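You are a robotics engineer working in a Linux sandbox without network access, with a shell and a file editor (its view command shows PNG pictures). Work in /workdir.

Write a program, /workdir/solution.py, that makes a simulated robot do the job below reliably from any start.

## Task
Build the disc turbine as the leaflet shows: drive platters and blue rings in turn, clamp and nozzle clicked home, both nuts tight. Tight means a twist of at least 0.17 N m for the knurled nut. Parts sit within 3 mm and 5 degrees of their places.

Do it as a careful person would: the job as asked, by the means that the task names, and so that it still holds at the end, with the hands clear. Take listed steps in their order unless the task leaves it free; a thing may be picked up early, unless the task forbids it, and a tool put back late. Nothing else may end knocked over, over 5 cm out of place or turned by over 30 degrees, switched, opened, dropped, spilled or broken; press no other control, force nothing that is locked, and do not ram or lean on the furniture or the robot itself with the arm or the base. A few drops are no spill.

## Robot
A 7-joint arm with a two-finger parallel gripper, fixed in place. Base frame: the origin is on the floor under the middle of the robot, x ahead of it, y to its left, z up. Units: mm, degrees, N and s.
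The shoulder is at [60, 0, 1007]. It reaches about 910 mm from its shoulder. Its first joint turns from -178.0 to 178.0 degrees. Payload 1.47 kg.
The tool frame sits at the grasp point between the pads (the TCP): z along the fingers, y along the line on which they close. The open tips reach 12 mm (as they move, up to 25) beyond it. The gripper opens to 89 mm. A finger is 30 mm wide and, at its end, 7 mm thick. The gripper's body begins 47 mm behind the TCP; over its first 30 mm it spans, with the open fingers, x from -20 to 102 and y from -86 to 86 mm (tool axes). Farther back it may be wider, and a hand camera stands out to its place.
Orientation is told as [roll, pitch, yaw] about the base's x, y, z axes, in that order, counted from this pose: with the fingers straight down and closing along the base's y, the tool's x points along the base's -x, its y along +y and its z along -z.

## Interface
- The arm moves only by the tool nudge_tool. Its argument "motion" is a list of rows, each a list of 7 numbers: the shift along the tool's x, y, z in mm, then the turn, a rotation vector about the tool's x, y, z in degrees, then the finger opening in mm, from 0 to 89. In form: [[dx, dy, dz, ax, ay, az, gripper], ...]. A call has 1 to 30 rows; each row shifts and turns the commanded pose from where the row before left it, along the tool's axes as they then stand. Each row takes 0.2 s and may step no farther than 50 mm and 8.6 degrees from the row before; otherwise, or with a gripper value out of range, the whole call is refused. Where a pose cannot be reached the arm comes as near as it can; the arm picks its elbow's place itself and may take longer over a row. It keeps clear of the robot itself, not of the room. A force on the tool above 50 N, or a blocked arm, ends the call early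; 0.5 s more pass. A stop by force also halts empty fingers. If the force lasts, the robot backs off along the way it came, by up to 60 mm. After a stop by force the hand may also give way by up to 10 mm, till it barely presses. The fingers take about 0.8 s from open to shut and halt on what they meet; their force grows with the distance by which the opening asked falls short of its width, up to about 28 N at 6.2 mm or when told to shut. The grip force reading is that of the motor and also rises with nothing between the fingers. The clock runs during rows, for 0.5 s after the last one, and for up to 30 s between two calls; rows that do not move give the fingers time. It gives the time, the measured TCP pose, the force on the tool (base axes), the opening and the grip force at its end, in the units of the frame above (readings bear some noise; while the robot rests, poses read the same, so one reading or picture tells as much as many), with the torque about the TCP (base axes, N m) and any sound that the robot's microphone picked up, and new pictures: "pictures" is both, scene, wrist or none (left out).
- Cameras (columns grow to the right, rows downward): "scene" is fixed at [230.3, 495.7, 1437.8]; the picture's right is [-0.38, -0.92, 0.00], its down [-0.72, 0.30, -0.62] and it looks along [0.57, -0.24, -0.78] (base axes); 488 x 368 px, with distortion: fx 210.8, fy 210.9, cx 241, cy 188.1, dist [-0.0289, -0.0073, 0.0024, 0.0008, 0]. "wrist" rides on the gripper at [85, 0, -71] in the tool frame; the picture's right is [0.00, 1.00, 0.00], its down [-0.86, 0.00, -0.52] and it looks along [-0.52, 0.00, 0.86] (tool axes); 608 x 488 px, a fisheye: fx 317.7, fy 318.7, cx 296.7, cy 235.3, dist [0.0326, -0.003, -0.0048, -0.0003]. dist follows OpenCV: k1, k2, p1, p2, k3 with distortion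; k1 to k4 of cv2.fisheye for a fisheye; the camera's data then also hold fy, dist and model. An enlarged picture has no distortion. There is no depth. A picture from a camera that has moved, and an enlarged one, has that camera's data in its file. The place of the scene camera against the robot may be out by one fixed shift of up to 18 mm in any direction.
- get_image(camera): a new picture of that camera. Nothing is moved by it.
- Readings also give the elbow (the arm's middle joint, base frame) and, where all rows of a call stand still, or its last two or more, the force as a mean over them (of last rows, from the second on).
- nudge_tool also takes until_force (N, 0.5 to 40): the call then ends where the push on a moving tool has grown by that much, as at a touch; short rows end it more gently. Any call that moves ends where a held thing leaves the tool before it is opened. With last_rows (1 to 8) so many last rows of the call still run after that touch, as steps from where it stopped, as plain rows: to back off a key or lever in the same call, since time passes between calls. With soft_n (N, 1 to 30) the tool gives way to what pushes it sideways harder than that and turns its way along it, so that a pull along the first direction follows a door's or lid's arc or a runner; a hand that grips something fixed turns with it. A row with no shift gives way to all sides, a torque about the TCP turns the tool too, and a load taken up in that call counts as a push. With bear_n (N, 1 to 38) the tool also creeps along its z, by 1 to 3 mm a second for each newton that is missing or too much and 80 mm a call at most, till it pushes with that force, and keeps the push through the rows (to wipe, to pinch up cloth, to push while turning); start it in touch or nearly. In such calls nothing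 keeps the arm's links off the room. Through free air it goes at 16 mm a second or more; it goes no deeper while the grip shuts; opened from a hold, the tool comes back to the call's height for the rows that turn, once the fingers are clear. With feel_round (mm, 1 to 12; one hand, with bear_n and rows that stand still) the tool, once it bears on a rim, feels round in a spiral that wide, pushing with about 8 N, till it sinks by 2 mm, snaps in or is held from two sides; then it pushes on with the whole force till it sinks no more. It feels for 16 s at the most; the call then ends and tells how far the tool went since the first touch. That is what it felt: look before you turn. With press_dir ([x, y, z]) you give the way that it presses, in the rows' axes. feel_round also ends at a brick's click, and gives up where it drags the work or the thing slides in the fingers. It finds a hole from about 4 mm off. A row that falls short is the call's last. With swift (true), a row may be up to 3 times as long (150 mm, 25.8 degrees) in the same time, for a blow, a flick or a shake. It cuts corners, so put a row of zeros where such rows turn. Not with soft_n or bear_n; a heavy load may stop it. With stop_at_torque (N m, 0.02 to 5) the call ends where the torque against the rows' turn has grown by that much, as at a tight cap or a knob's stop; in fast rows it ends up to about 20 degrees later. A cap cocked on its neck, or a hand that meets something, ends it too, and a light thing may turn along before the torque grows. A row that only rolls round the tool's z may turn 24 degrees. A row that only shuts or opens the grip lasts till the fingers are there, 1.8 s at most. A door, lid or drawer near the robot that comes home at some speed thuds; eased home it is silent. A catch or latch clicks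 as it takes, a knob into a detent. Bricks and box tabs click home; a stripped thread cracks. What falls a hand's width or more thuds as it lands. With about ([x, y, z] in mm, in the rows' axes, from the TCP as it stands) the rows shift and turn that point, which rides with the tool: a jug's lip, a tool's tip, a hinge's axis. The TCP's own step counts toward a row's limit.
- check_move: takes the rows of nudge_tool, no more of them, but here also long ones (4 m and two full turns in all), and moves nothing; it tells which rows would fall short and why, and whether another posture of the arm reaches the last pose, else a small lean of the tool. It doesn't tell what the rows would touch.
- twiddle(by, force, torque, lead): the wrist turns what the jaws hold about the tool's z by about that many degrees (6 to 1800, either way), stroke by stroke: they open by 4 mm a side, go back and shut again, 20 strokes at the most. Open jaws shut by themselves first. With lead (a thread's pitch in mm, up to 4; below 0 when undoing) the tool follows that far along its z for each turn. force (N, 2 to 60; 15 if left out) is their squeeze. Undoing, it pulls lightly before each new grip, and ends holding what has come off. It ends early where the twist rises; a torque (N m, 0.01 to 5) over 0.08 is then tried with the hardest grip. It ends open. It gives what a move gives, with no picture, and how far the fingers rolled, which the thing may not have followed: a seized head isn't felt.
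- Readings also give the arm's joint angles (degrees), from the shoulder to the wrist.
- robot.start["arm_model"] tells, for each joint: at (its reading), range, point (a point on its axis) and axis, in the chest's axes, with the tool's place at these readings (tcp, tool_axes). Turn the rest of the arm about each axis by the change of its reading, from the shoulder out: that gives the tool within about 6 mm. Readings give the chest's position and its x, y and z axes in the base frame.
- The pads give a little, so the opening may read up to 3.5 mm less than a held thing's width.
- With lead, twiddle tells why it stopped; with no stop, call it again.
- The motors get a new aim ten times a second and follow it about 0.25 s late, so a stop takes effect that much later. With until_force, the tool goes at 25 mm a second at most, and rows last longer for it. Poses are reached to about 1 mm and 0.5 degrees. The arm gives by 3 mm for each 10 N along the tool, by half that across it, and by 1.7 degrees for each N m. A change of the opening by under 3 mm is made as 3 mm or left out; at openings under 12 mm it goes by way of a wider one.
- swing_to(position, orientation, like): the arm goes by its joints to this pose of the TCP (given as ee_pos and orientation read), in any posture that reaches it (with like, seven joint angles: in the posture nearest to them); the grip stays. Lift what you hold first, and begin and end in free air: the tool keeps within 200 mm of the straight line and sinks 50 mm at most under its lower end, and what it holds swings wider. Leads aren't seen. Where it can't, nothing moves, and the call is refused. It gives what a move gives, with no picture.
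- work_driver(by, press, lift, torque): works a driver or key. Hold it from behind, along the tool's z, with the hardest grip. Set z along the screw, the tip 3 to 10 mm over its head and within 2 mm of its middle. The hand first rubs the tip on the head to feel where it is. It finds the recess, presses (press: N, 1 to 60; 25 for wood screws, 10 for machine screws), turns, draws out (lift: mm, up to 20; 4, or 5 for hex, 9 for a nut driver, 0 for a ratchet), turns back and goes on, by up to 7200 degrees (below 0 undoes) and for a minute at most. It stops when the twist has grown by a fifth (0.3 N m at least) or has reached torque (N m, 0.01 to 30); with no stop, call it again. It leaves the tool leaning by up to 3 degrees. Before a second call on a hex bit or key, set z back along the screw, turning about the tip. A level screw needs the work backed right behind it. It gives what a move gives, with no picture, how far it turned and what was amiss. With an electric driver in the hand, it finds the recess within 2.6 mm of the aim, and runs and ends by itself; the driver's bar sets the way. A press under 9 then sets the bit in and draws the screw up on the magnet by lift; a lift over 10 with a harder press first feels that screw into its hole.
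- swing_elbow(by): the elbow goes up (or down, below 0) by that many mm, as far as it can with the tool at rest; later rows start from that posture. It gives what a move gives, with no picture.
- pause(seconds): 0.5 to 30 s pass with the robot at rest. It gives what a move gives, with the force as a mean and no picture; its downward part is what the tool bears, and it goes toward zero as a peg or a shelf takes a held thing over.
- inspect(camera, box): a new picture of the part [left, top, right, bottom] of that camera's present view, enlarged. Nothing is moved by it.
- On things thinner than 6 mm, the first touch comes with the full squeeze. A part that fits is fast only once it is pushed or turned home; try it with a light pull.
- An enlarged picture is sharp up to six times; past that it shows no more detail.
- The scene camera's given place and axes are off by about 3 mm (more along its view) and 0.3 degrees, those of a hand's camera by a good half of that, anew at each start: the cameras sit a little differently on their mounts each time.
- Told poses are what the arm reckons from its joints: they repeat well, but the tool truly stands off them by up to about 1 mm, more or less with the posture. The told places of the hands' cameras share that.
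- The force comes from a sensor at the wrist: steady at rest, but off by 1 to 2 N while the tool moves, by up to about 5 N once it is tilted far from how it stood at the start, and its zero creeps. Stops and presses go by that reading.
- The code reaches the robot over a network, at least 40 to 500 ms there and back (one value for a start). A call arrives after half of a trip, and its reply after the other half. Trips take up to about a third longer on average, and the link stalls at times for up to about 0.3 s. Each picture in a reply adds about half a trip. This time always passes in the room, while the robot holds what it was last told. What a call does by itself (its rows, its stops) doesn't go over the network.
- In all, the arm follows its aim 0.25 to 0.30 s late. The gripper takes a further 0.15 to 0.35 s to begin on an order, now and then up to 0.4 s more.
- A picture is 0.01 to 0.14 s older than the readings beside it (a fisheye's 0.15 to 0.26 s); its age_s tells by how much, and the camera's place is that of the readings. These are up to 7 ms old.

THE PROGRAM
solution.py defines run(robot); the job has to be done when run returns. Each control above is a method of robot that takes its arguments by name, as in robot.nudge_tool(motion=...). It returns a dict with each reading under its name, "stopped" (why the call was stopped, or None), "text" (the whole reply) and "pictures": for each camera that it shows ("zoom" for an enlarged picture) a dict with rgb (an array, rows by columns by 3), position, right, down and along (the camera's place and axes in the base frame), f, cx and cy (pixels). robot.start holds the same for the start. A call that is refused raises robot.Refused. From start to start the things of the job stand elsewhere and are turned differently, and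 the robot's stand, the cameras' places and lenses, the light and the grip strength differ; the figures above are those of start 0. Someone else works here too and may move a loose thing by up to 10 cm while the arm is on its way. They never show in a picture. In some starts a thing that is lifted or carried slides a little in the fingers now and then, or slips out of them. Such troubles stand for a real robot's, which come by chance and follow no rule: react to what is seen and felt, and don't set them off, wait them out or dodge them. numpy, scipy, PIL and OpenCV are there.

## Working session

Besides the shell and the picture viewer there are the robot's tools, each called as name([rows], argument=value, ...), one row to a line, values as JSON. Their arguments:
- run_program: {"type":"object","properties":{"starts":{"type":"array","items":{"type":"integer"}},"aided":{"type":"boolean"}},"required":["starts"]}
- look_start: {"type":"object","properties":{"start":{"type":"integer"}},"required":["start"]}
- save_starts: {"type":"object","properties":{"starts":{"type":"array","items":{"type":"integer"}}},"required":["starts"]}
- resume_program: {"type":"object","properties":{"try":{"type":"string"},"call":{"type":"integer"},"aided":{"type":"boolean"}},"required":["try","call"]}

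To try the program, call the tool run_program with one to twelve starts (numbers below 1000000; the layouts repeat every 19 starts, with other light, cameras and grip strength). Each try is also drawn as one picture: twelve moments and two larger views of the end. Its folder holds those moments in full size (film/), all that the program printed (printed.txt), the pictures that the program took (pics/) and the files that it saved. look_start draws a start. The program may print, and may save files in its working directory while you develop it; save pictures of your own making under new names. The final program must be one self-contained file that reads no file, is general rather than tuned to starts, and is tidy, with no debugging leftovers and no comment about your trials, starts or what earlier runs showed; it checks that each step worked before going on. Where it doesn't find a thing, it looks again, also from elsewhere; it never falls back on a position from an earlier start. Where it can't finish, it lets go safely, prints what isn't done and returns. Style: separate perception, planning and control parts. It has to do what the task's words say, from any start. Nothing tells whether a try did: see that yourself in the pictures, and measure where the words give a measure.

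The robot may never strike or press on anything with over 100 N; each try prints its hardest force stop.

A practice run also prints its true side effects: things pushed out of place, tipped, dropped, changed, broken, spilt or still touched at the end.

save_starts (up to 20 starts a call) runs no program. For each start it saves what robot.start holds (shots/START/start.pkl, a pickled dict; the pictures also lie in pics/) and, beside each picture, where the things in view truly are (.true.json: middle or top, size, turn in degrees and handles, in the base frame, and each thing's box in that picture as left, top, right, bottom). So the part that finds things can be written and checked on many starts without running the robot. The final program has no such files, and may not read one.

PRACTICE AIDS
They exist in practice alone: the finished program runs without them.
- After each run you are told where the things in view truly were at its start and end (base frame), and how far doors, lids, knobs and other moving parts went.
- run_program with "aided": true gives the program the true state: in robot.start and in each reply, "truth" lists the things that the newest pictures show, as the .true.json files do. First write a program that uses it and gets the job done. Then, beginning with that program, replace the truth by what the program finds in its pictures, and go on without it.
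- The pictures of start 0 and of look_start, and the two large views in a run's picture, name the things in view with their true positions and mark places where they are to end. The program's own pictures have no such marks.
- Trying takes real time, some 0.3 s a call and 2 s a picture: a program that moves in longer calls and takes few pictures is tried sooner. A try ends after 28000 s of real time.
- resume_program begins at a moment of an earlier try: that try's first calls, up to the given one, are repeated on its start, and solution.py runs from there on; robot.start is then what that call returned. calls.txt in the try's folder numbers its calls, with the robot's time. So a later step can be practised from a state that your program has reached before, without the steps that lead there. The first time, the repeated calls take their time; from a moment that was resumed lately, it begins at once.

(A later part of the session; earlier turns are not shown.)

```bash
cd /workdir; ls; wc -l src/*; cat dev/mk.sh; cat src/a_head.py src/j_task.py
```

```text
dev
pics
runs
shots
solution.py
src
start0
tab.py
  123 src/a_head.py
  165 src/b_solids.py
  133 src/c_parts.py
  159 src/d_view.py
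  142 src/e_fit.py
  199 src/e_map.py
   97 src/f_eyes.py
  369 src/g_plan.py
  128 src/h_arm.py
  123 src/i_scout.py
  298 src/j_task.py
 1936 total
#!/bin/bash
# mk.sh dev [extra files] | final
cd /workdir
if [ "$1" = final ]; then cat src/[a-y]_*.py > solution.py; else shift; cat src/[a-y]_*.py dev/draw.py "$@" dev/wrap.py > solution.py; fi
python3 -c "import solution" && wc -l solution.py; rm -rf __pycache__
"""Builds the disc turbine of the leaflet with one arm and its wrist camera.

Order: hub, five platters with four rings between them, clamp, casing, nozzle, cover, two nuts.
Lengths are in mm, angles in degrees, forces in N. Poses are 4 x 4 matrices in the base frame.
"""
from contextlib import suppress
from dataclasses import dataclass
from functools import cached_property, lru_cache
from itertools import product

import cv2
import numpy as np
from scipy.spatial import cKDTree
from scipy.spatial.transform import Rotation

# ======================================================================================
# Geometry
# ======================================================================================

UP = np.array([0.0, 0.0, 1.0])
LEVEL = np.array([1.0, 1.0, 0.0])
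FINGERS_DOWN = np.diag([-1.0, 1.0, -1.0])


def make_pose(position=(0, 0, 0), axes=None):
    pose = np.eye(4)
    pose[:3, 3] = position
    if axes is not None:
        pose[:3, :3] = axes
    return pose


def turn(vector):
    """Rotation matrix of a rotation vector given in degrees."""
    return Rotation.from_rotvec(np.asarray(vector, float), degrees=True).as_matrix()


def turn_vector(axes):
    return Rotation.from_matrix(axes).as_rotvec(degrees=True)


def upright(x, y, z, yaw=0.0):
    return make_pose((x, y, z), turn((0, 0, yaw)))


def shifted(pose, shift):
    return make_pose(pose[:3, 3] + shift, pose[:3, :3])


def raised(pose, height):
    return shifted(pose, UP * height)


def inverse(pose):
    return make_pose(-pose[:3, :3].T @ pose[:3, 3], pose[:3, :3].T)


def between(start, end, share):
    rotation = turn(share * turn_vector(end[:3, :3] @ start[:3, :3].T))
    return make_pose(start[:3, 3] + share * (end[:3, 3] - start[:3, 3]), rotation @ start[:3, :3])


def nearest_on(way, pose):
    """The pose on the straight lines through some poses that lies nearest to another one."""
    def foot(start, end):
        line = end[:3, 3] - start[:3, 3]
        return between(start, end, np.clip((pose[:3, 3] - start[:3, 3]) @ line / (line @ line + 1e-9), 0, 1))

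    return min(map(foot, way, way[1:]), key=lambda other: np.linalg.norm(other[:3, 3] - pose[:3, 3]))


def carry(pose, points):
    """Points of a frame, told in the frame in which that frame has the given pose."""
    return np.asarray(points, float) @ pose[:3, :3].T + pose[:3, 3]


def yaw_of(pose):
    return float(np.degrees(np.arctan2(pose[1, 0], pose[0, 0])))


def angle_between(a, b):
    return float(np.degrees(np.arccos(np.clip(unit(a) @ unit(b), -1, 1))))


def angle_about(axis, a, b):
    """The turn about an axis that brings a to b, both being square to it."""
    return float(np.degrees(np.arctan2(np.cross(a, b) @ axis, a @ b)))


def tilt_of(part):
    return angle_between(part[:3, 2], UP)


def lean_of(tool):
    return angle_between(tool[:3, 2], -UP)


def wrap(angle, period=360.0):
    return (angle + period / 2) % period - period / 2


def heading(angle):
    return np.array([np.cos(np.radians(angle)), np.sin(np.radians(angle)), 0.0])


def unit(vectors):
    return vectors / (np.linalg.norm(vectors, axis=-1, keepdims=True) + 1e-12)


def flat_distance(a, b):
    return float(np.linalg.norm(a[:2, 3] - b[:2, 3]))


def around(span, step):
    return step * np.arange(-int(span / step), int(span / step) + 1)


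def grid_of(*axes):
    """All combinations of the values given for shift x, y, z and turn x, y, z."""
    axes = (*axes, *[0.0] * (6 - len(axes)))
    return np.stack(np.meshgrid(*axes, indexing="ij"), -1).reshape(-1, 6).astype(float)


ATTEMPTS = 14
TIGHT_TWIST = 0.28  # N m
ENTRY_SHIFTS = [np.zeros(3)] * 2 + [radius * heading(137.5 * k) for k, radius in enumerate(np.linspace(0.5, 1.6, 9))]


class Builder:
    """Does the steps of the leaflet, and checks each."""

    def __init__(self, robot):
        self.layout, space = Layout(), Workspace(robot.start)
        self.arm = Arm(robot, space)
        self.eyes = Eyes(robot, self.arm)
        self.planner = Planner(space, self.layout)
        self.scout = Scout(self.arm, self.eyes, self.planner)
        self.steps = assembly_steps()
        self.held = None        # the part between the fingers, told in the tool frame
        self.on_seat = False    # whether the present part is on its pin or in its socket
        self.last_place = None  # where it was last known to be

    def build(self):
        self.scout.survey()
        while self.steps:
            self.complete(self.steps[0])
            self.steps.pop(0)

    def complete(self, step):
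        self.on_seat, self.last_place, self.arm.sounds, self.planner.failed = False, None, "", []
        for attempt in range(ATTEMPTS):
            try:
                self.arm.unwind(self.layout.base.pose)
                if not self.on_seat:
                    self.fetch(step)
                if not self.on_seat:
                    self.insert(step)
                if step.fastening:
                    self.fasten(step)
                self.release()
                return self.check(step, tolerance=min(1.8 + 0.4 * attempt, 3.0))
            except Setback as setback:
                print(f"{step.name}: {setback}")
                self.retreat(step)
        raise Defeat(f"the {step.name} could not be fitted")

    def retreat(self, step):
        """Gets the hand back to travel height after a setback."""
        with suppress(Setback):
            if self.held and (self.on_seat or not self.arm.holds(step.kind)):
                self.on_seat = flat_distance(self.arm.pose @ self.held.pose, self.layout.seat_of(step)) < 6
                self.release()
            self.arm.rise(rest=2)

    def withdraw(self):
        """Puts down what the hand still holds and takes it clear."""
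        with suppress(Setback):
            if self.held:
                self.set_down()
        self.arm.follow(straight(self.arm.aim, raised(over(self.arm.aim), 60), 25, gentle=True))

    # ---- taking a part ----

    def fetch(self, step):
        """Gets hold of the part so that it can be fitted; one that lies on its side is first stood up."""
        for _ in range(4):
            while not self.held:
                thing = self.locate(step)
                if self.on_seat:
                    return
                self.take(thing, self.layout.seat_of(step))
            _, cost = self.planner.fitting(step.kind, self.held.pose, self.layout.seat_of(step), self.arm.side)
            slant = slant_of(self.held.pose)
            if tilt_of(self.arm.aim @ self.held.pose) < 8 or (cost < AWKWARD and LEANS[0] - 5 < slant < LEANS[-1] + 5):
                return
            self.set_down()
        raise Setback("it could not be stood up")

    def locate(self, step):
        """The part for a step: the one that was begun with, if there is one, else the nearest."""
        waiting = [thing for thing in self.layout.loose if thing.kind is step.kind]
        if self.last_place is None and waiting:
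            thing = min(waiting, key=lambda thing: self.planner.space.polar(thing.pose)[1])
            self.layout.loose.remove(thing)
            return thing
        thing = self.scout.search(step.kind, self.last_place)
        gap = thing.pose[:3, 3] - self.layout.seat_of(step)[:3, 3]
        self.on_seat = np.linalg.norm(gap[:2]) < 2.5 and gap[2] < step.landing + 1.8 and tilt_of(thing.pose) < 10
        return thing

    def sight(self, thing, span):
        self.last_place = thing.waist
        thing = self.eyes.measure(thing, self.layout.things(), span)
        if not thing.seen:
            raise Setback("it is no longer where it was seen")
        return thing

    def take(self, thing, seat):
        self.last_place, failed = thing.waist, self.planner.failed
        grasp = self.planner.best_grasp(thing, seat, self.arm.side)
        if len(failed) >= (1 if grasp.cost > 2 * AWKWARD else 3):
            return self.drag(thing)
        hold, self.arm.opening = inverse(grasp.tool) @ thing.pose, grasp.opening
        self.arm.travel(over(grasp.tool))
        thing = self.sight(thing, 9.0)
        if thing.kind is NOZZLE:  # its flats show only from near by
            grasp = self.planner.best_grasp(thing, seat, self.arm.side)
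            hold, self.arm.opening = inverse(grasp.tool) @ thing.pose, grasp.opening
            self.arm.travel(over(grasp.tool))
        tool = thing.pose @ inverse(hold)
        failed.append(tool)
        clearance = thing.points[:, 2].max() + 35 - tool[2, 3]
        if self.arm.lower(tool, (clearance, 4.9), (clearance, 1), (clearance, 1)) > clearance + 3:
            raise Setback("the hand met something")
        thing = self.sight(thing, 3.0)
        self.close_on(thing, thing.pose @ inverse(hold))
        lifted = raised(self.arm.aim, 9)
        self.arm.run(straight(self.arm.aim, lifted, 3.1) + straight(lifted, over(lifted), 20, gentle=True), rest=0)
        failed.clear()

    def drag(self, thing):
        """Draws a part that the fingers cannot get round into the open."""
        tool, shift = self.planner.dragging(thing)
        self.planner.failed.clear()
        self.arm.opening = 0.0
        self.arm.travel(over(tool))
        if self.arm.lower(tool, (5, 4.9), (-4, 1.0), force=3.0) < 4:
            self.arm.wipe(shift)
            self.last_place = thing.waist + 0.6 * shift
        self.arm.rise()

    def close_on(self, thing, tool):
        if self.arm.lower(tool, (5, 4.9), (0, 2.0)) > 2.5:
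            raise Setback("the fingers met something")
        self.arm.grip(PLATTER.width - 9 if thing.kind is PLATTER else 0)  # shut fingers would reach under a platter
        hold = inverse(self.arm.pose) @ thing.pose
        hold[1, 3] -= carry(inverse(self.arm.pose), thing.waist)[1]
        self.held = Thing(thing.kind, hold)
        if not self.arm.holds(thing.kind):
            raise Setback("the fingers did not close on it")

    def release(self):
        if self.held:
            self.last_place = carry(self.arm.pose, self.held.waist)
            self.arm.grip(opening_for(self.held.kind))
            self.held = None
            self.arm.rise(rest=2)

    def look_at_held(self):
        """Measures how the part now sits between the fingers."""
        kind = self.held.kind
        if not self.arm.holds(kind):
            raise Setback("it has slipped out")
        held = self.eyes.measure_held(kind, self.held.pose, 4)
        if held.score < 1.2 * kind.likeness:
            held = max(held, self.eyes.measure_held(kind, self.held.pose, 11), key=lambda thing: thing.score)
        if held.score > 0.7 * kind.likeness:
            self.held.pose = inverse(self.arm.pose) @ held.pose
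        return Thing(kind, self.arm.pose @ self.held.pose)

    def set_down(self):
        for _ in range(2):
            self.look_at_held()
            tool = self.planner.resting_place(self.held.kind, self.held.pose, self.arm.aim)
            self.arm.travel(over(tool), 30)
        if self.arm.lower(tool, (12, 4.9), (-6, 0.8), force=3.5) > 5:
            raise Setback("the place for putting it down is not free")
        self.release()

    # ---- fitting it ----

    def insert(self, step):
        """Brings the held part over its seat and lowers it; where it meets the pin's end, it is aimed anew."""
        for _ in range(3):
            spin, _ = self.planner.fitting(step.kind, self.held.pose, self.layout.seat_of(step), self.arm.side)
            self.arm.travel(over(self.layout.seat_of(step) @ spin @ inverse(self.held.pose)), 30)
            if self.scout.track_base(self.look_at_held()):
                break
        legs = [(step.depth + 3, 4.9), (step.landing - 6, 1.0)]
        if step.depth > 13:
            legs[1:1] = [(step.depth - 3, 1.0), (4, 3.0)]
        for shift in ENTRY_SHIFTS:
            tool = shifted(self.layout.seat_of(step) @ spin @ inverse(self.held.pose), shift)
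            short = self.arm.lower(tool, *legs)
            if step.landing + 3 < short < step.depth - 3:
                short = self.arm.lower(tool, *legs)
            if short < max(step.depth - 3, (step.depth + step.landing) / 2, 3.3):
                self.arm.ease_off()
                self.on_seat = True
                return
            self.arm.run(straight(self.arm.aim, raised(self.arm.aim, 6), 3.1))
            self.look_at_held()
        raise Setback("it did not go in")

    def fasten(self, step):
        """Brings a part that is on its pin or in its socket home."""
        if step.fastening == "thread":
            if not self.held or lean_of(self.arm.aim) > 3:
                self.regrip(step)
            return self.screw_down()
        if step.fastening == "plug" and not self.arm.clicked:  # it has to be held, for it does not stand by itself
            if not self.held:
                self.regrip(step)
            self.push_home()
        self.release()
        for _ in range(3):
            if not self.arm.clicked:
                self.press_on_top(step)
        if not self.arm.clicked:
            print(f"{step.name}: no click was heard under the full push")

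    def sight_on_seat(self, step):
        """The part of this step as it sits on its pin or in its socket."""
        seat = self.layout.seat_of(step)
        if lean_of(self.arm.aim) > 15 or flat_distance(self.arm.aim, seat) > 30:
            self.arm.travel(self.planner.viewpoints(seat[:3, 3])[self.arm.side > 180])
        thing = self.eyes.measure_seated(step.kind, seat, step.depth, self.layout.things())
        if not thing.seen or tilt_of(thing.pose) > 12 or any(map(thing.is_same, self.layout.things())):
            self.on_seat, self.last_place = False, seat[:3, 3]
            raise Setback("it is not on its seat")
        return thing

    def regrip(self, step):
        """Takes a part that is on its seat with upright fingers, and bears on it."""
        self.release()
        thing = self.sight_on_seat(step)
        thing.pose = upright(*thing.waist[:2], thing.pose[2, 3], yaw_of(thing.pose))
        tool = min(self.planner.grasps(thing, self.layout.bench),
                   key=lambda grasp: grasp.cost + 5 * lean_of(grasp.tool) + self.planner.give(step.kind, grasp.tool)).tool
        self.arm.opening = opening_for(step.kind)
        self.arm.travel(over(tool))
        self.close_on(thing, tool)
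        self.arm.probe((raised(self.arm.aim, self.layout.seat_of(step)[2, 3] - thing.pose[2, 3] - 6), 1.0), force=5.0)
        self.arm.ease_off()

    def press_on_top(self, step):
        """Presses a part home with the finger tips."""
        thing = self.sight_on_seat(step)
        self.arm.opening = 16.0 if step.kind is CLAMP else 0.0
        tool = self.planner.pressing(carry(thing.pose, UP * step.kind.shape.height), self.arm.opening, self.arm.side)
        self.arm.travel(over(tool))
        if self.arm.lower(tool, (4, 4.9), (-4, 1.0), force=4.0) > 4:
            raise Setback("the fingers met something")
        self.push_home()
        self.arm.rise()
        self.arm.grip(opening_for(step.kind))

    def push_home(self):
        """Pushes in stages till a click is heard, steering against the arm's sideways give to keep the push straight."""
        start = self.arm.pose
        inwards = -heading(self.planner.space.polar(start)[0])
        for _ in range(12):
            if self.arm.clicked or self.arm.force[2] > 33 or start[2, 3] - self.arm.pose[2, 3] > 8:
                break
            steer = (0.7 * (start[:3, 3] - self.arm.pose[:3, 3]) + 0.3 * self.arm.force) * LEVEL
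            if self.arm.follow(straight(self.arm.aim, shifted(self.arm.aim, steer + inwards - 2.5 * UP), 2.0)):
                break
        self.arm.ease_off()

    def screw_down(self):
        """Runs the nut down with a light grip, stroke by stroke, and tightens it with a firm one."""
        start, axis, roll = self.arm.aim, make_pose(self.held.waist), self.arm.joints[6]
        back, forth = self.planner.stroke(start, -140 - roll, 140 - roll)
        middle, light, sunk = (back + forth) / 2, self.arm.width - 1.6, 0.0

        def rolled(last, stride):
            first = middle + wrap(yaw_of(inverse(start) @ self.arm.aim) - middle)
            angles = np.linspace(first, last, int(abs(last - first) / stride) + 2)
            return [start @ axis @ upright(0, 0, sunk, angle) @ inverse(axis) for angle in angles]

        def stroke(opening, last, stride, torque):
            poses = [self.arm.aim, *rolled(back, 23.5)]
            reason = self.arm.follow(poses + poses[-1:] * 2, [NUT.width + 7] * (len(poses) + 1) + [opening])
            reason = reason or self.arm.follow(rolled(last, stride)[1:], stop_at_torque=torque)
            if reason and "torque" not in reason:
                raise Setback(reason)
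            return bool(reason)

        while sunk < 9 and not stroke(light, forth, 23.5, 0.07):
            sunk += THREAD_PITCH * (forth - back) / 360
        if not any(stroke(0.0, min(back + 58, forth), 2.0, TIGHT_TWIST) for _ in range(4)):
            raise Setback("it did not come tight")

    def check(self, step, tolerance):
        thing = self.sight_on_seat(step)
        gap = thing.pose[:3, 3] - self.layout.seat_of(step)[:3, 3]
        if np.linalg.norm(gap[:2]) > 3 or abs(gap[2]) > tolerance or tilt_of(thing.pose) > 4.5:
            if not step.fastening:
                self.regrip(step)
            raise Setback("it does not sit right")
        self.layout.add_fitted(thing)


def run(robot):
    builder = Builder(robot)
    try:
        builder.build()
        print("The turbine is built.")
    except (Setback, Defeat) as reason:
        print(f"Giving up: {reason}. Not done: {', '.join(step.name for step in builder.steps)}.")
    builder.withdraw()
```

```bash
cd /workdir; cat src/f_eyes.py src/e_fit.py
```

```text
def attitudes_of(kind):
    """The ways in which a part may lie."""
    step, steepest = (10, 50) if kind.large else (15, 90 if kind.reversible else 180)
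    found = []
    for tilt in range(0, steepest + 1, step):
        count = max(1, round(360 * np.sin(np.radians(tilt)) / step))
        for way in np.arange(count) * 360 / count:
            for spin in range(0, kind.period or 1, (8 if tilt else 4) if kind.large else 30):
                found.append(turn(heading(way) * tilt) @ turn(UP * spin))
    return found


def settled(thing):
    """The same thing, told the right way up if it has none, and upright if it is nearly so."""
    middle = make_pose((0, 0, thing.kind.shape.height / 2))
    pose = thing.pose @ middle
    if thing.kind.reversible and tilt_of(pose) > 90:
        pose = pose @ make_pose(axes=turn((180, 0, 0)))
    if np.sin(np.radians(min(tilt_of(pose), 90))) * thing.kind.shape.radius < 0.8:
        pose = upright(*pose[:3, 3], yaw_of(pose))
    return Thing(thing.kind, pose @ inverse(middle), thing.score)


def find_stray(views, kind, point, span, heights, known):
    """A part that lies in any way within span of a point and is none of the known things."""
    matcher, cell = Matcher(views, kind.shape, blockers_near(point, known)), np.clip(kind.shape.radius / 16, 0.9, 2)
    slab = grid_of(around(span, cell), around(span, cell), around(6.1 * cell, cell))[:, :3] + point * LEVEL
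    regions = [slab + UP * height for height in np.arange(heights[0] + 5 * cell, heights[1] + 6 * cell, 13 * cell)]
    found = [Thing(kind, *fit) for fit in matcher.free_fits(attitudes_of(kind), regions, cell)]
    found = [thing for thing in found if thing.points[:, 2].min() > heights[0] - 3 and not any(map(thing.overlaps, known))]
    return settled(max(found, key=lambda thing: thing.score, default=Thing(kind, make_pose(point))))


class Eyes:
    """Takes pictures with the wrist camera and measures things in them."""

    def __init__(self, robot, arm):
        self.robot, self.arm = robot, arm
        self.lens = View.of(robot.start["pictures"]["wrist"], np.eye(4), [])
        self.mount = inverse(arm.pose) @ self.lens.camera
        self.mount_error = np.eye(4)

    def view_of(self, picture):
        return View.of(picture, self.mount_error, [(hand_shape(round(self.arm.width)), self.arm.pose)])

    def whole(self):
        return self.view_of(self.robot.get_image(camera="wrist")["pictures"]["wrist"])

    def enlarged(self, points, margin=8.0):
        """An enlarged view of some points and a margin round them."""
        self.lens.camera = self.arm.pose @ self.mount
        pixels, size = self.lens.project(points), np.array(self.lens.rgb.shape[1::-1])
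        half = np.ptp(pixels, axis=0).max() / 2 + margin * self.lens.pixels_per_mm(points.mean(0))
        half = np.clip(half, 40, 0.42 * size.min())
        middle = np.clip((pixels.min(0) + pixels.max(0)) / 2, half, size - half)
        box = [int(value) for value in (*(middle - half), *(middle + half))]
        picture = self.robot.inspect(camera="wrist", box=box)["pictures"]["zoom"]
        return self.view_of(picture).reduced(points.mean(0), 6.0)

    def measure(self, thing, others, span, view=None, depth=0.0):
        """A resting thing as a new picture shows it, if it is within span, and in height within depth, of its pose."""
        view = view or self.enlarged(thing.points, span + 3)
        slack = UPRIGHT if depth else ON_BENCH if tilt_of(thing.pose) < 0.5 else NEARBY
        turns = around(3, 1) if thing.kind.large else around(30, 10) if thing.kind.period else [0]
        guesses = [thing.pose @ upright(0, 0, height, yaw) for yaw in turns for height in around(depth, 2)]
        matcher = Matcher([view], thing.kind.shape, blockers_near(thing.face, others))
        return Thing(thing.kind, *matcher.best_fit(guesses, grid_of(around(span, 1), around(span, 1)), slack, keep=2))

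    def measure_pushed(self, thing):
        """A large thing that has been pushed along the bench, roughly, from a whole picture."""
        guesses = [thing.pose @ upright(0, 0, 0, yaw) for yaw in around(88, 4)]
        shifts = grid_of(around(112, 4), around(112, 4))
        matcher = Matcher([self.whole()], thing.kind.shape)
        return Thing(thing.kind, *matcher.best_fit(guesses, shifts, ON_BENCH, tries=8, resolution=0.35))

    def measure_held(self, kind, hold, span):
        """The part between the fingers, if it has slid by no more than span from its pose in the tool frame."""
        tool = self.arm.pose
        expected = tool @ hold
        view = self.enlarged(carry(expected, kind.shape.points), span + 4)
        matcher = Matcher([view], kind.shape, pivot=(0, 0, max(kind.tips, 0) + 1), axes=tool[:3, :3])
        spins = around(span, 2) if kind.large else around(3 * span, 6) if kind.period else [0]
        guesses = [matcher.changed(expected @ upright(0, 0, 0, spin), np.array([0, 0, 0, 0, swivel, 0]))
                   for spin in spins for swivel in around(3 * span - 6, 3)]
        shifts = grid_of(around(span, 1), around(1, 1), around(span, 1))
        return Thing(kind, *matcher.best_fit(guesses, shifts, (2, 1, 0.5, 0.5, 2, 3), keep=2, tries=4))

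    def measure_seated(self, kind, seat, depth, others):
        """A part that is on its pin or in its socket, at most depth short of its seat."""
        view = self.enlarged(carry(seat, kind.shape.points), 8 + depth / 4)
        yaws = around(30, 10) if kind is NOZZLE else (0, 180) if kind is CASING else (0,)
        guesses = [seat @ upright(0, 0, height, yaw) for yaw in yaws for height in np.arange(0, depth + 4, 7)]
        shifts = grid_of(around(1, 1), around(1, 1), around(3, 1))
        matcher = Matcher([view], kind.shape, blockers_near(seat[:3, 3], others))
        return Thing(kind, *matcher.best_fit(guesses, shifts, (1, 1, 3, 2, 2, 3)))


# How far a fit may shift along x, y, z and turn about them.
ON_BENCH = (5, 5, 1, 0.02, 0.02, 10)
UPRIGHT = (5, 5, 5, 0.02, 0.02, 10)
NEARBY = (5, 5, 0.5, 1, 1, 10)
ANYHOW = (9, 9, 9, 20, 20, 20)


class Matcher:
    """Lays the edges of one shape onto the edges in some views."""

    def __init__(self, views, shape, blockers=(), pivot=None, axes=np.eye(3)):
        """Poses are changed by shifts along the axes and by turns about them at the part's pivot."""
        self.views, self.shape, self.blockers, self.axes = list(views), shape, list(blockers), axes
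        self.pivot = np.array((0, 0, shape.height / 2) if pivot is None else pivot, float)

    def reduced(self, pose, pixels_per_mm):
        views = [view.reduced(carry(pose, self.pivot), pixels_per_mm) for view in self.views]
        return Matcher(views, self.shape, self.blockers, self.pivot, self.axes)

    def changed(self, pose, change):
        pivot, rotation = carry(pose, self.pivot), turn(self.axes @ change[3:])
        return make_pose(pivot + self.axes @ change[:3] + rotation @ (pose[:3, 3] - pivot), rotation @ pose[:3, :3])

    def change_between(self, start, end):
        return np.r_[(carry(end, self.pivot) - carry(start, self.pivot)) @ self.axes,
                     turn_vector(end[:3, :3] @ start[:3, :3].T) @ self.axes]

    def score(self, pose):
        """From 0 to 1: the share of the shape's visible edges that the views bear out."""
        found = []
        for view in self.views:
            _, pixels, normals = view.edges_of(self.shape, pose, self.blockers)
            if len(pixels):
                play = max(0.8, 0.25 * view.pixels_per_mm(carry(pose, self.pivot)))
                offset, weight = view.nearest_edges(pixels, normals, 2.5 * play)
                found.extend(weight * np.exp(-0.5 * (offset / play) ** 2))
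        return float(np.sum(found) / max(len(found), 0.15 * len(self.shape.points) * len(self.views)))

    def scan(self, pose, changes, keep=1):
        """The best of many small changes of a pose, as pairs of merit and pose."""
        pivot = carry(pose, self.pivot)
        rotations, shifts = turn(changes[:, 3:] @ self.axes.T), changes[:, :3] @ self.axes.T
        total, count = np.zeros(len(changes)), 10
        for view in self.views:
            points, _, normals = view.edges_of(self.shape, pose, self.blockers)
            if len(points):
                every = 1 + len(points) // 250
                moved = np.einsum("cij,pj->pci", rotations, points[::every] - pivot) + pivot + shifts
                total += view.edge_strength(view.project(moved), normals[::every]).sum(0)
                count += len(moved)
        best = []
        for _ in range(keep):
            index = total.argmax()
            best.append((total[index] / count, self.changed(pose, changes[index])))
            total[np.linalg.norm((changes - changes[index]) * (1, 1, 1, 0.2, 0.2, 0.2), axis=1) < 2.1] = -1
        return best

    def equations(self, view, pose, reach):
        """Edge points, the directions in which they should move, by how many mm, and weights."""
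        points, pixels, normals = view.edges_of(self.shape, pose, self.blockers)
        if not len(points):
            return points, points, np.zeros(0), np.zeros(0)
        scale = view.pixels_per_mm(carry(pose, self.pivot))
        reach = max(1.5, reach * scale)
        offset, weight = view.nearest_edges(pixels, normals, reach)
        pull = np.stack([((view.project(points + 0.01 * axis) - pixels) * normals).sum(1) for axis in np.eye(3)], 1)
        noise = np.hypot(1.0 / scale, 0.25)
        return points, pull * 100 / scale, offset / scale, weight / (1 + (3 * offset / reach) ** 2) / noise ** 2

    def leverage(self, points, pull, pose):
        moment = np.cross(points - carry(pose, self.pivot), pull)
        return np.c_[pull @ self.axes, np.radians(moment @ self.axes)]

    def refine(self, pose, slack, reaches=(1.5, 1.0, 0.7, 0.5, 0.35), expected=None):
        """Least-squares fit; slack tells how far each of the six values may stray from the expected pose."""
        expected = pose if expected is None else expected
        stiffness = np.diag(1.0 / np.square(slack))
        for reach in reaches:
            left, right = stiffness.copy(), stiffness @ self.change_between(pose, expected)
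            for view in self.views:
                points, pull, offset, weight = self.equations(view, pose, reach)
                rows = self.leverage(points, pull, pose)
                left += rows.T @ (rows * weight[:, None])
                right += rows.T @ (offset * weight)
            pose = self.changed(pose, np.linalg.solve(left, right))
        return pose

    def best_of(self, poses, slack, **options):
        """Refines each pose and gives the best with its score."""
        fits = [self.refine(pose, slack, **options) for pose in poses]
        return max(((pose, self.score(pose)) for pose in fits), key=lambda fit: fit[1])

    def best_fit(self, guesses, changes, slack, keep=1, tries=3, resolution=1.3):
        """Scans round each guess, refines the most promising poses and gives the best with its score."""
        coarse = self.reduced(guesses[0], resolution)
        leads = [lead for guess in guesses for lead in coarse.scan(guess, changes, keep)]
        leads.sort(key=lambda lead: -lead[0])
        return self.best_of([pose for _, pose in leads[:tries]], slack)

    def free_fits(self, attitudes, regions, cell):
        """Likely poses and their scores, from each attitude with the pivot on each place of some small regions."""
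        def posed(place, axes):
            return make_pose(place - axes @ self.pivot, axes)

        coarse, finer = (self.reduced(make_pose(regions[0].mean(0)), fineness / cell) for fineness in (1, 2))
        maps, leads = [view.edge_maps(self.blockers) for view in coarse.views], []
        for places in regions:
            middle, pixels = places.mean(0), [np.rint(view.project(places)).astype(int) for view in coarse.views]
            for axes in attitudes:
                merit = np.prod([view.response(edges, self.shape, posed(middle, axes), middle, at)
                                 for view, edges, at in zip(coarse.views, maps, pixels)], 0)
                leads.append((merit.max(), posed(places[merit.argmax()], axes)))
        leads.sort(key=lambda lead: -lead[0])
        poses = [finer.refine(pose, ANYHOW, cell * np.array([2.5, 2, 1.5, 1, 1])) for _, pose in leads[:40]]
        poses = [self.refine(self.refine(pose, ANYHOW), ANYHOW) for pose in sorted(poses, key=finer.score)[-12:]]
        return [(pose, self.score(pose)) for pose in poses]


def calibrate_camera(views, sightings, bench):
    """The error of the camera's mount and the base itself, from sightings of the base from several sides."""
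    told = [view.camera for view in views]
    matcher = Matcher([view.corrected(np.eye(4)) for view in views], BASE.shape)
    rows = np.vstack([np.c_[np.eye(3)[:, :2], -camera[:3, :3]] for camera in told])
    seen = np.concatenate([base.pose[:3, 3] - UP * bench for base in sightings])
    x, y, *shift = np.linalg.lstsq(rows, seen, rcond=None)[0]
    base_pose, error = upright(x, y, bench, yaw_of(sightings[0].pose)), np.r_[shift, 0, 0, 0]
    stiffness = np.diag(1.0 / np.square([20, 20, 0.001, 0.003, 0.003, 10, 2, 2, 3, 0.08, 0.08, 0.08]))
    for reach in (1.5, 1.0, 0.7, 0.5, 0.5):
        left, right = stiffness.copy(), stiffness @ np.r_[np.zeros(6), -error]
        for view, camera in zip(matcher.views, told):
            view.camera = camera @ make_pose(error[:3], turn(error[3:]))
            points, pull, offset, weight = matcher.equations(view, base_pose, reach)
            axes = view.camera[:3, :3]
            rows = np.c_[matcher.leverage(points, pull, base_pose),
                         -pull @ axes, -np.radians(np.cross(points - view.eye, pull) @ axes)]
            left += rows.T @ (rows * weight[:, None])
            right += rows.T @ (offset * weight)
        change = np.linalg.solve(left, right)
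        base_pose, error = matcher.changed(base_pose, change[:6]), error + change[6:]
    return make_pose(error[:3], turn(error[3:])), Thing(BASE, base_pose, matcher.score(base_pose))
```

```bash
cd /workdir; cat src/i_scout.py src/h_arm.py src/c_parts.py
```

```text
ARCS = ((490, 90), (530, 270), (380, 60), (420, 300))  # from which to look over the bench: radius and hand's side
FARTHEST = 840.0  # from the shoulder; the hand cannot take what lies beyond


class Scout:
    """Moves the camera about to learn what stands where."""

    def __init__(self, arm, eyes, planner):
        self.arm, self.eyes, self.planner = arm, eyes, planner
        self.space, self.layout = planner.space, planner.layout
        self.first_top = None

    def lookouts(self, radius, side):
        azimuths = sorted(range(-60, 101, 20), reverse=self.space.polar(self.arm.pose)[0] > 20)
        return [self.space.pose_at(azimuth, radius, TRAVEL_HEIGHT + 70, side, 10) for azimuth in azimuths]

    def sweep(self, radius, side):
        """Whole pictures from an arc over the bench."""
        self.arm.opening, views = WIDEST_OPENING, []
        for lookout in self.lookouts(radius, side):
            with suppress(Setback):
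                self.arm.travel(lookout)
            views.append(self.eyes.whole())
        return views

    def survey(self):
        """Finds the turbine's base, calibrates the camera on it, and finds the parts."""
        self.arm.swing_to(raised(self.lookouts(*ARCS[0])[0], 30))
        for arc in ARCS:
            views = self.sweep(*arc)
            for base in find_things(TopView(views), BASE, BENCH_HEIGHT)[:3]:
                with suppress(Setback):
                    self.calibrate(base)
                    return self.take_stock(TopView([view.corrected(self.eyes.mount_error) for view in views]))
                self.arm.rise()
        raise Defeat("the turbine's base was not found")

    def take_stock(self, top):
        layout, self.first_top = self.layout, top
        for kind in KINDS[1:]:
            found = find_things(top, kind, layout.bench, layout.things())[:kind.count]
            layout.loose += [thing for thing in found if thing.score > LEAST_LEAD]
            if kind.rest and found and found[0].score > SURE_LEAD:
                layout.holders.append(holder_points([thing for thing in found if thing.score > SURE_LEAD]))
        layout.homes = np.array([thing.pose[:3, 3] for thing in layout.things() if thing.score > SURE_LEAD])
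        layout.bench_map = BenchMap(top, layout.bench, layout.things(), self.space.shoulder)

    def calibrate(self, base):
        """Measures the base from four sides and by touch; this also tells how the camera sits on its mount."""
        self.arm.unwind(base.pose, 0)
        (azimuth, radius), views, sightings = self.space.polar(base.pose), [], []
        self.arm.opening = WIDEST_OPENING
        for side in (45, 115, 245, 315):
            self.arm.travel(self.space.pose_at(azimuth, np.clip(radius - 20, 280, 625), TRAVEL_HEIGHT, side))
            views.append(self.eyes.enlarged(base.points))
            sightings.append(self.eyes.measure(base, [], 12.0, views[-1], depth=14.0))
            if not sightings[-1].seen:
                raise Setback("this is not the base")
        _, base = calibrate_camera(views, sightings, BENCH_HEIGHT)
        if not base.seen:
            raise Setback("the views of the base disagree")
        self.layout.bench = self.feel_bench(base.pose)
        self.eyes.mount_error, self.layout.base = calibrate_camera(views, sightings, self.layout.bench)

    def feel_bench(self, base_pose):
        """The height of the bench, from a touch on the base's plate."""
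        spot = min((self.space.polar(base_pose @ upright(0, y, 0)) for y in (-37, 37)), key=lambda polar: polar[1])
        self.arm.opening = 14.0
        height = PLATE_TOP + tip_reach(self.arm.opening)
        touch = self.space.pose_at(*spot, BENCH_HEIGHT + height, 300)
        self.arm.travel(over(touch))
        if not self.arm.probe((raised(touch, 12), 4.9), (raised(touch, -10), 1.0), force=3.0):
            raise Setback("the base was not felt")
        bench = self.arm.pose[2, 3] - height
        self.arm.rise()
        return bench

    def track_base(self, held):
        """Measures the base anew past a held part; tells whether it still stands about where it stood."""
        base = self.layout.base
        view, others = self.eyes.enlarged(base.points), [*self.layout.things()[1:], held]
        near, wide = (self.eyes.measure(base, others, span, view) for span in (0, 5))
        fresh = wide if wide.score > near.score + 0.15 else near
        if not fresh.seen:
            fresh = self.eyes.measure(self.eyes.measure_pushed(base), [held], 9.0)
        if fresh.seen:
            self.layout.base = Thing(BASE, upright(*fresh.pose[:2, 3], self.layout.bench, yaw_of(fresh.pose)), 1.0)
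        return flat_distance(base.pose, self.layout.base.pose) < 6

    def examine(self, kind, point, span):
        """Looks from two sides for a part that lies in any way near a point."""
        heights, reach = self.layout.bench + np.array([0, 85]), span + kind.shape.radius
        corners = grid_of((-reach, reach), (-reach, reach), heights)[:, :3] + point * LEVEL
        self.arm.opening, views = WIDEST_OPENING, []
        self.arm.unwind(make_pose(point))
        for tool in self.planner.viewpoints(point)[::1 if self.arm.side < 180 else -1]:
            with suppress(Setback):
                self.arm.travel(tool)
            views.append(self.eyes.enlarged(corners, 0))
        return find_stray(views, kind, point, span, heights, self.layout.things())

    def leads(self, kind, last_place):
        """Yields places where a part may be, the likeliest first, and how far off each may be."""
        if last_place is not None:
            yield last_place, 35.0
        for arc in ARCS:
            top = TopView(self.sweep(*arc), self.first_top.white)
            self.arm.unwind(self.layout.base.pose, 0)
            known = [thing for thing in self.layout.things() if thing.score > SURE_LEAD or thing.kind is kind]
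            points = likely_places(top, self.first_top, kind, self.layout.bench, known)
            if last_place is not None:
                points.sort(key=lambda point: np.linalg.norm((point - last_place) * LEVEL) > 160)
            yield from ((point, 22.0) for point in points if self.space.polar(make_pose(point))[1] < FARTHEST)

    def search(self, kind, last_place):
        """Finds a part that is not where it should be."""
        for point, span in self.leads(kind, last_place):
            thing = self.examine(kind, point, span)
            if thing.seen:
                return thing
        raise Defeat(f"the {kind.name} was not found")


# ======================================================================================
# Control
# ======================================================================================

class Setback(Exception):
    """Something did not go as planned, and may be tried again."""


class Defeat(Exception):
    """The job cannot be finished."""


class Arm:
    """Moves the hand and keeps its latest readings. Its aim is the pose that was last commanded."""

    def __init__(self, robot, space):
        self.robot, self.space, self.reply = robot, space, robot.start
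        self.aim, self.opening, self.sounds = self.pose, WIDEST_OPENING, ""

    @property
    def pose(self):
        axes = Rotation.from_euler("xyz", self.reply["orientation"], degrees=True).as_matrix() @ FINGERS_DOWN
        return make_pose(self.reply["ee_pos"], axes)

    @property
    def side(self):
        return self.space.side_of(self.aim)

    @property
    def width(self):
        return float(np.clip(self.reply["width"], 0, WIDEST_OPENING))

    @property
    def force(self):
        return np.array(self.reply.get("mean force", self.reply["wrist_force"]), float)

    @property
    def joints(self):
        return self.reply["joint angles"]

    @property
    def clicked(self):
        """Whether a catch was heard to take, and not to let go again."""
        return self.sounds.rfind("snap") > self.sounds.rfind("pop")

    def holds(self, kind):
        return abs(self.width - kind.width) < 4 and "left the tool" not in str(self.reply["stopped"])

    def call(self, control, **arguments):
        try:
            self.reply = control(**arguments)
        except self.robot.Refused as refusal:
            raise Setback(refusal) from None
        self.sounds += f" {self.reply.get('heard', '')}"

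    def follow(self, poses, openings=None, **options):
        """Runs through the poses; gives the reason for stopping early, or an empty text."""
        openings = openings or [self.opening] * len(poses)
        for first in range(0, len(poses), 30):
            way = [self.aim, *poses[first:first + 30]]
            steps = [inverse(a) @ b for a, b in zip(way, way[1:])]
            rows = [[*step[:3, 3], *turn_vector(step[:3, :3]), opening] for step, opening in zip(steps, openings[first:])]
            self.call(self.robot.nudge_tool, motion=np.round(rows, 5).tolist(), **options)
            self.aim, self.opening = way[-1], rows[-1][-1]
            reason = self.reply["stopped"] or next((key for key in self.reply if key.startswith("out of reach")), "")
            if reason:
                self.aim = nearest_on(way, self.pose) if "row's line" in reason else self.pose
                return reason
        return ""

    def run(self, poses, rest=2):
        """Runs through free air, and stands still for some rows so that pictures are sharp."""
        reason = self.follow(poses + poses[-1:] * rest)
        if reason:
            raise Setback(reason)
        self.aim = between(self.aim, self.pose, 0.2)

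    def rise(self, rest=0):
        self.run(straight(self.aim, over(self.aim), 25, gentle=True), rest)

    def travel(self, goal, stride=45):
        self.run(self.space.route(self.aim, goal, stride))

    def probe(self, *legs, force=6.0):
        """Feels its way along straight legs, each given as its end and its stride; tells whether it touched."""
        poses = [self.aim]
        for goal, stride in legs:
            poses += straight(poses[-1], goal, stride)
        reason = self.follow(poses[1:], until_force=force)
        if reason and "force" not in reason:
            raise Setback(reason)
        return bool(reason)

    def lower(self, goal, *legs, force=6.0):
        """Comes straight down towards a pose, by legs that end at heights over it; gives the height reached."""
        above = raised(goal, self.aim[2, 3] - goal[2, 3])
        legs = [(raised(goal, height), stride) for height, stride in legs if goal[2, 3] + height < above[2, 3]]
        self.probe((above, 4.9), *legs, force=force)
        return self.pose[2, 3] - goal[2, 3]

    def ease_off(self):
        """Takes the load off whatever the hand presses on."""
        if np.linalg.norm(self.aim[:3, 3] - self.pose[:3, 3]) > 1.5:
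            self.follow(straight(self.aim, self.pose, 4.0))

    def wipe(self, shift):
        """Moves sideways while bearing down lightly."""
        self.follow(straight(self.aim, shifted(self.aim, shift), 3.0), bear_n=4.0, until_force=12.0)
        self.aim = self.pose

    def grip(self, opening):
        self.follow([self.aim], [float(opening)])

    def swing_to(self, goal):
        """Goes to an upright pose in free air, with the elbow up."""
        orientation = Rotation.from_matrix(goal[:3, :3] @ FINGERS_DOWN).as_euler("xyz", degrees=True)
        like = [self.space.polar(goal)[0], 0, 0, 110, 0, 70, self.space.side_of(goal) - 180]
        self.call(self.robot.swing_to, position=goal[:3, 3].tolist(), orientation=orientation.tolist(), like=like)
        self.aim = self.pose

    def unwind(self, towards, limit=60.0):
        """Brings the elbow back up, facing a place, if the arm has twisted by more than the limit."""
        if max(abs(self.joints[2]), abs(self.joints[4]) - 1.5 * lean_of(self.aim)) >= limit or self.joints[5] < 0:
            home = self.space.pose_at(self.space.polar(towards)[0], 490, TRAVEL_HEIGHT + 100, np.clip(self.side, 90, 270))
            self.follow(self.space.route(self.aim, home, 40))
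            self.swing_to(home)


BENCH_HEIGHT = 740.0  # nominal; measured by touch before any part is picked up
PLATE_TOP, COLLAR_TOP, SPINDLE_TOP, STUD_TOP = 15.3, 18.8, 52.5, 78.3
STUD_X, INLET_Y = 52.0, -51.0
FLANGE_TOP, HUB_SHOULDER, HUB_TOP = 4.0, 31.5, 37.5
CASING_TOP, INLET_TOP, SPIGOT_LENGTH, COVER_THICKNESS = 44.7, 45.1, 8.5, 6.0
THREAD_PITCH = 1.0
WIDEST_OPENING = 89.0


def ears(radius, web, height):
    return [solid for side in (-1, 1) for solid in (
        Tube(radius, 0, height, 3.6, at=(side * STUD_X, 0)),
        block(42 * side - 4, 42 * side + 4, -web, web, 0, height))]


@dataclass(frozen=True, eq=False)
class Kind:
    """What is known of one sort of part."""
    name: str
    count: int
    shape: Shape
    colour: str               # of the round face by which it is spotted
    face: tuple               # middle of that face
    face_radii: tuple
    width: float = 0.0        # between the fingers
    waist: float = 0.0        # height over its underside at which it is gripped
    tips: float = 0.0         # height down to which the finger tips may reach
    period: float = 0.0       # turn after which it looks the same; 0 if it is round
    grip_yaws: tuple = ()     # turns of the hand against the part; any if there are none
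    ground: str = "bench"     # colour round its face
    rest: float = 0.0         # height over the bench at which it waits
    likeness: float = 0.45    # score from which an enlarged picture is taken to show it
    steady: float = 45.0      # tilt from which it still drops back onto its underside

    @property
    def large(self):
        return self.shape.radius > 50

    @property
    def reversible(self):
        return len(self.shape.solids) == 1


BASE = Kind("base", 1, Shape(
    [block(-79.9, 79.9, -54.95, 54.95, 3.8, 13.7), Tube(10.6, PLATE_TOP, COLLAR_TOP),
     Tube(2.97, COLLAR_TOP, SPINDLE_TOP, chamfer=1.0),
     *(Tube(2.97, PLATE_TOP, STUD_TOP, at=(x, 0), chamfer=1.0) for x in (-STUD_X, STUD_X))], spacing=1.5),
    "brass", (0, 0, COLLAR_TOP), (0, 10.6), period=180, ground="grey", likeness=0.3)
HUB = Kind("hub", 1, Shape(
    [Tube(16.95, 0, FLANGE_TOP, 3.3), Tube(12.1, FLANGE_TOP, HUB_SHOULDER, 3.3, chamfer=1.8),
     Tube(7.0, HUB_SHOULDER, HUB_TOP, 3.3, chamfer=1.2)]),
    "steel", (0, 0, 6), (0, 16), width=24.2, waist=29.0, tips=10.0, steady=26)
PLATTER = Kind("platter", 5, Shape([Tube(32.47, 0, 1.55, 12.52)]),
               "grey", (0, 0, 1.5), (12.5, 32.5), width=65.0, waist=0.8, tips=-4.3, ground="wood", rest=21.0)
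RING = Kind("ring", 4, Shape([Tube(16.97, 0, 4.0, 13.0)]),
            "blue", (0, 0, 3.5), (13, 17), width=34.0, waist=2.0, tips=-1.2, ground="wood", rest=18.0)
CLAMP = Kind("clamp", 1, Shape([Tube(16.46, 0, 3.4, 13.0), Tube(16.46, 3.4, 9.0, 7.35)]),
             "red", (0, 0, 7), (7.3, 16.5), width=33.0, waist=5.0, tips=1.4)
CASING = Kind("casing", 1, Shape(
    [block(-8.9, 8.9, -58.9, -39.3, 0, 38.8), Tube(8.0, 38.8, INLET_TOP, 5.9, at=(0, INLET_Y))],
    clear=[Tube(39.95, 0, CASING_TOP, 35.0), *ears(9.0, 6.0, CASING_TOP)], spacing=2.0),
    "brass", (0, INLET_Y + 1, 30), (0, 10), width=80.0, waist=33.0, tips=22.0,
    period=360, grip_yaws=(45, 135, 225, 315), likeness=0.27)
NOZZLE = Kind("nozzle", 1, Shape(
    [Tube(4.5, 0, SPIGOT_LENGTH), hexagon(14.0, SPIGOT_LENGTH, 17.5, 0.9), Tube(3.3, 17.5, 19.6),
     *(Tube(4.2, z, z + 4, 2.15, chamfer=0.85, rise=3.65) for z in (19.5, 23.5, 27.5))], spacing=0.7),
    "brass", (0, 0, 17), (0, 7.5), width=14.0, waist=16.0, tips=9.8,
    period=60, grip_yaws=tuple(range(0, 360, 60)), likeness=0.36, steady=6)
COVER = Kind("cover", 1, Shape(
    [Tube(39.95, 0, COVER_THICKNESS, 9.9), Tube(15.0, COVER_THICKNESS, 22.0, 9.9),
     *ears(9.95, 7.0, COVER_THICKNESS)], spacing=1.5),
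    "dark", (0, 0, 6), (0, 40), width=30.0, waist=17.0, tips=8.5, period=180, likeness=0.4)
NUT = Kind("nut", 2, Shape([Tube(6.2, 0, 10.0, 3.35), Tube(11.68, 10.0, 21.0, 3.35)], spacing=0.8),
           "brass", (0, 0, 18), (0, 11.7), width=23.4, waist=15.5, tips=10.0, steady=11)
KINDS = (BASE, CASING, COVER, PLATTER, RING, CLAMP, HUB, NUT, NOZZLE)


@dataclass(eq=False)
class Thing:
    kind: Kind
    pose: np.ndarray
    score: float = 0.0

    @property
    def face(self):
        return carry(self.pose, self.kind.face)

    @property
    def waist(self):
        return carry(self.pose, (0, 0, self.kind.waist))

    @property
    def points(self):
        return carry(self.pose, self.kind.shape.points)

    @property
    def seen(self):
        return self.score >= self.kind.likeness

    def overlaps(self, other):
        inside = other.kind.shape.contains(carry(inverse(other.pose) @ self.pose, self.kind.shape.skin))
        return inside.mean() > 0.2 or self.is_same(other)

    def is_same(self, other):
        return self.kind is other.kind and np.linalg.norm(self.waist - other.waist) < 3


def holder_points(things):
    """Points on the wooden board with pegs on which some platters or rings wait."""
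    kind, places = things[0].kind, np.array([thing.pose[:3, 3] for thing in things])
    middle, size, yaw = cv2.minAreaRect(np.float32(places[:, :2]))
    pose, (x, y) = upright(*middle, places[0, 2] - kind.rest, yaw), np.array(size) / 2 + kind.shape.radius + 7
    pegs = [Tube(radius, 9, kind.rest + height, at=place[:2])
            for place in carry(inverse(pose), places) for radius, height in ((16, 0), (12, 4))]
    return carry(pose, Shape([block(-x, x, -y, y, 0, 9), *pegs]).skin)


def tip_reach(opening):
    """How far the finger tips stand out beyond the TCP: the fingers swing on 55 mm links."""
    return float(np.sqrt(55.0 ** 2 - (35.5 - (WIDEST_OPENING - opening) / 2) ** 2) - 29.7)


@lru_cache(maxsize=None)
def hand_shape(opening):
    """Fingers, links and body of the gripper in the tool frame."""
    tip, solids = tip_reach(opening), [block(-40, 40, -62, 62, -130, -50)]
    for side in (-1, 1):
        for half, inner, outer, back, front in ((16, 0, 10, 48, -0.7), (18, 0, 24, 62, 48), (22, -8, 46, 90, 60)):
            span = sorted(side * (opening / 2 - 0.5 + y) for y in (inner, outer))
            solids.append(block(-half, half, *span, tip - back, tip - front))
    return Shape(solids, spacing=5.0)
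```

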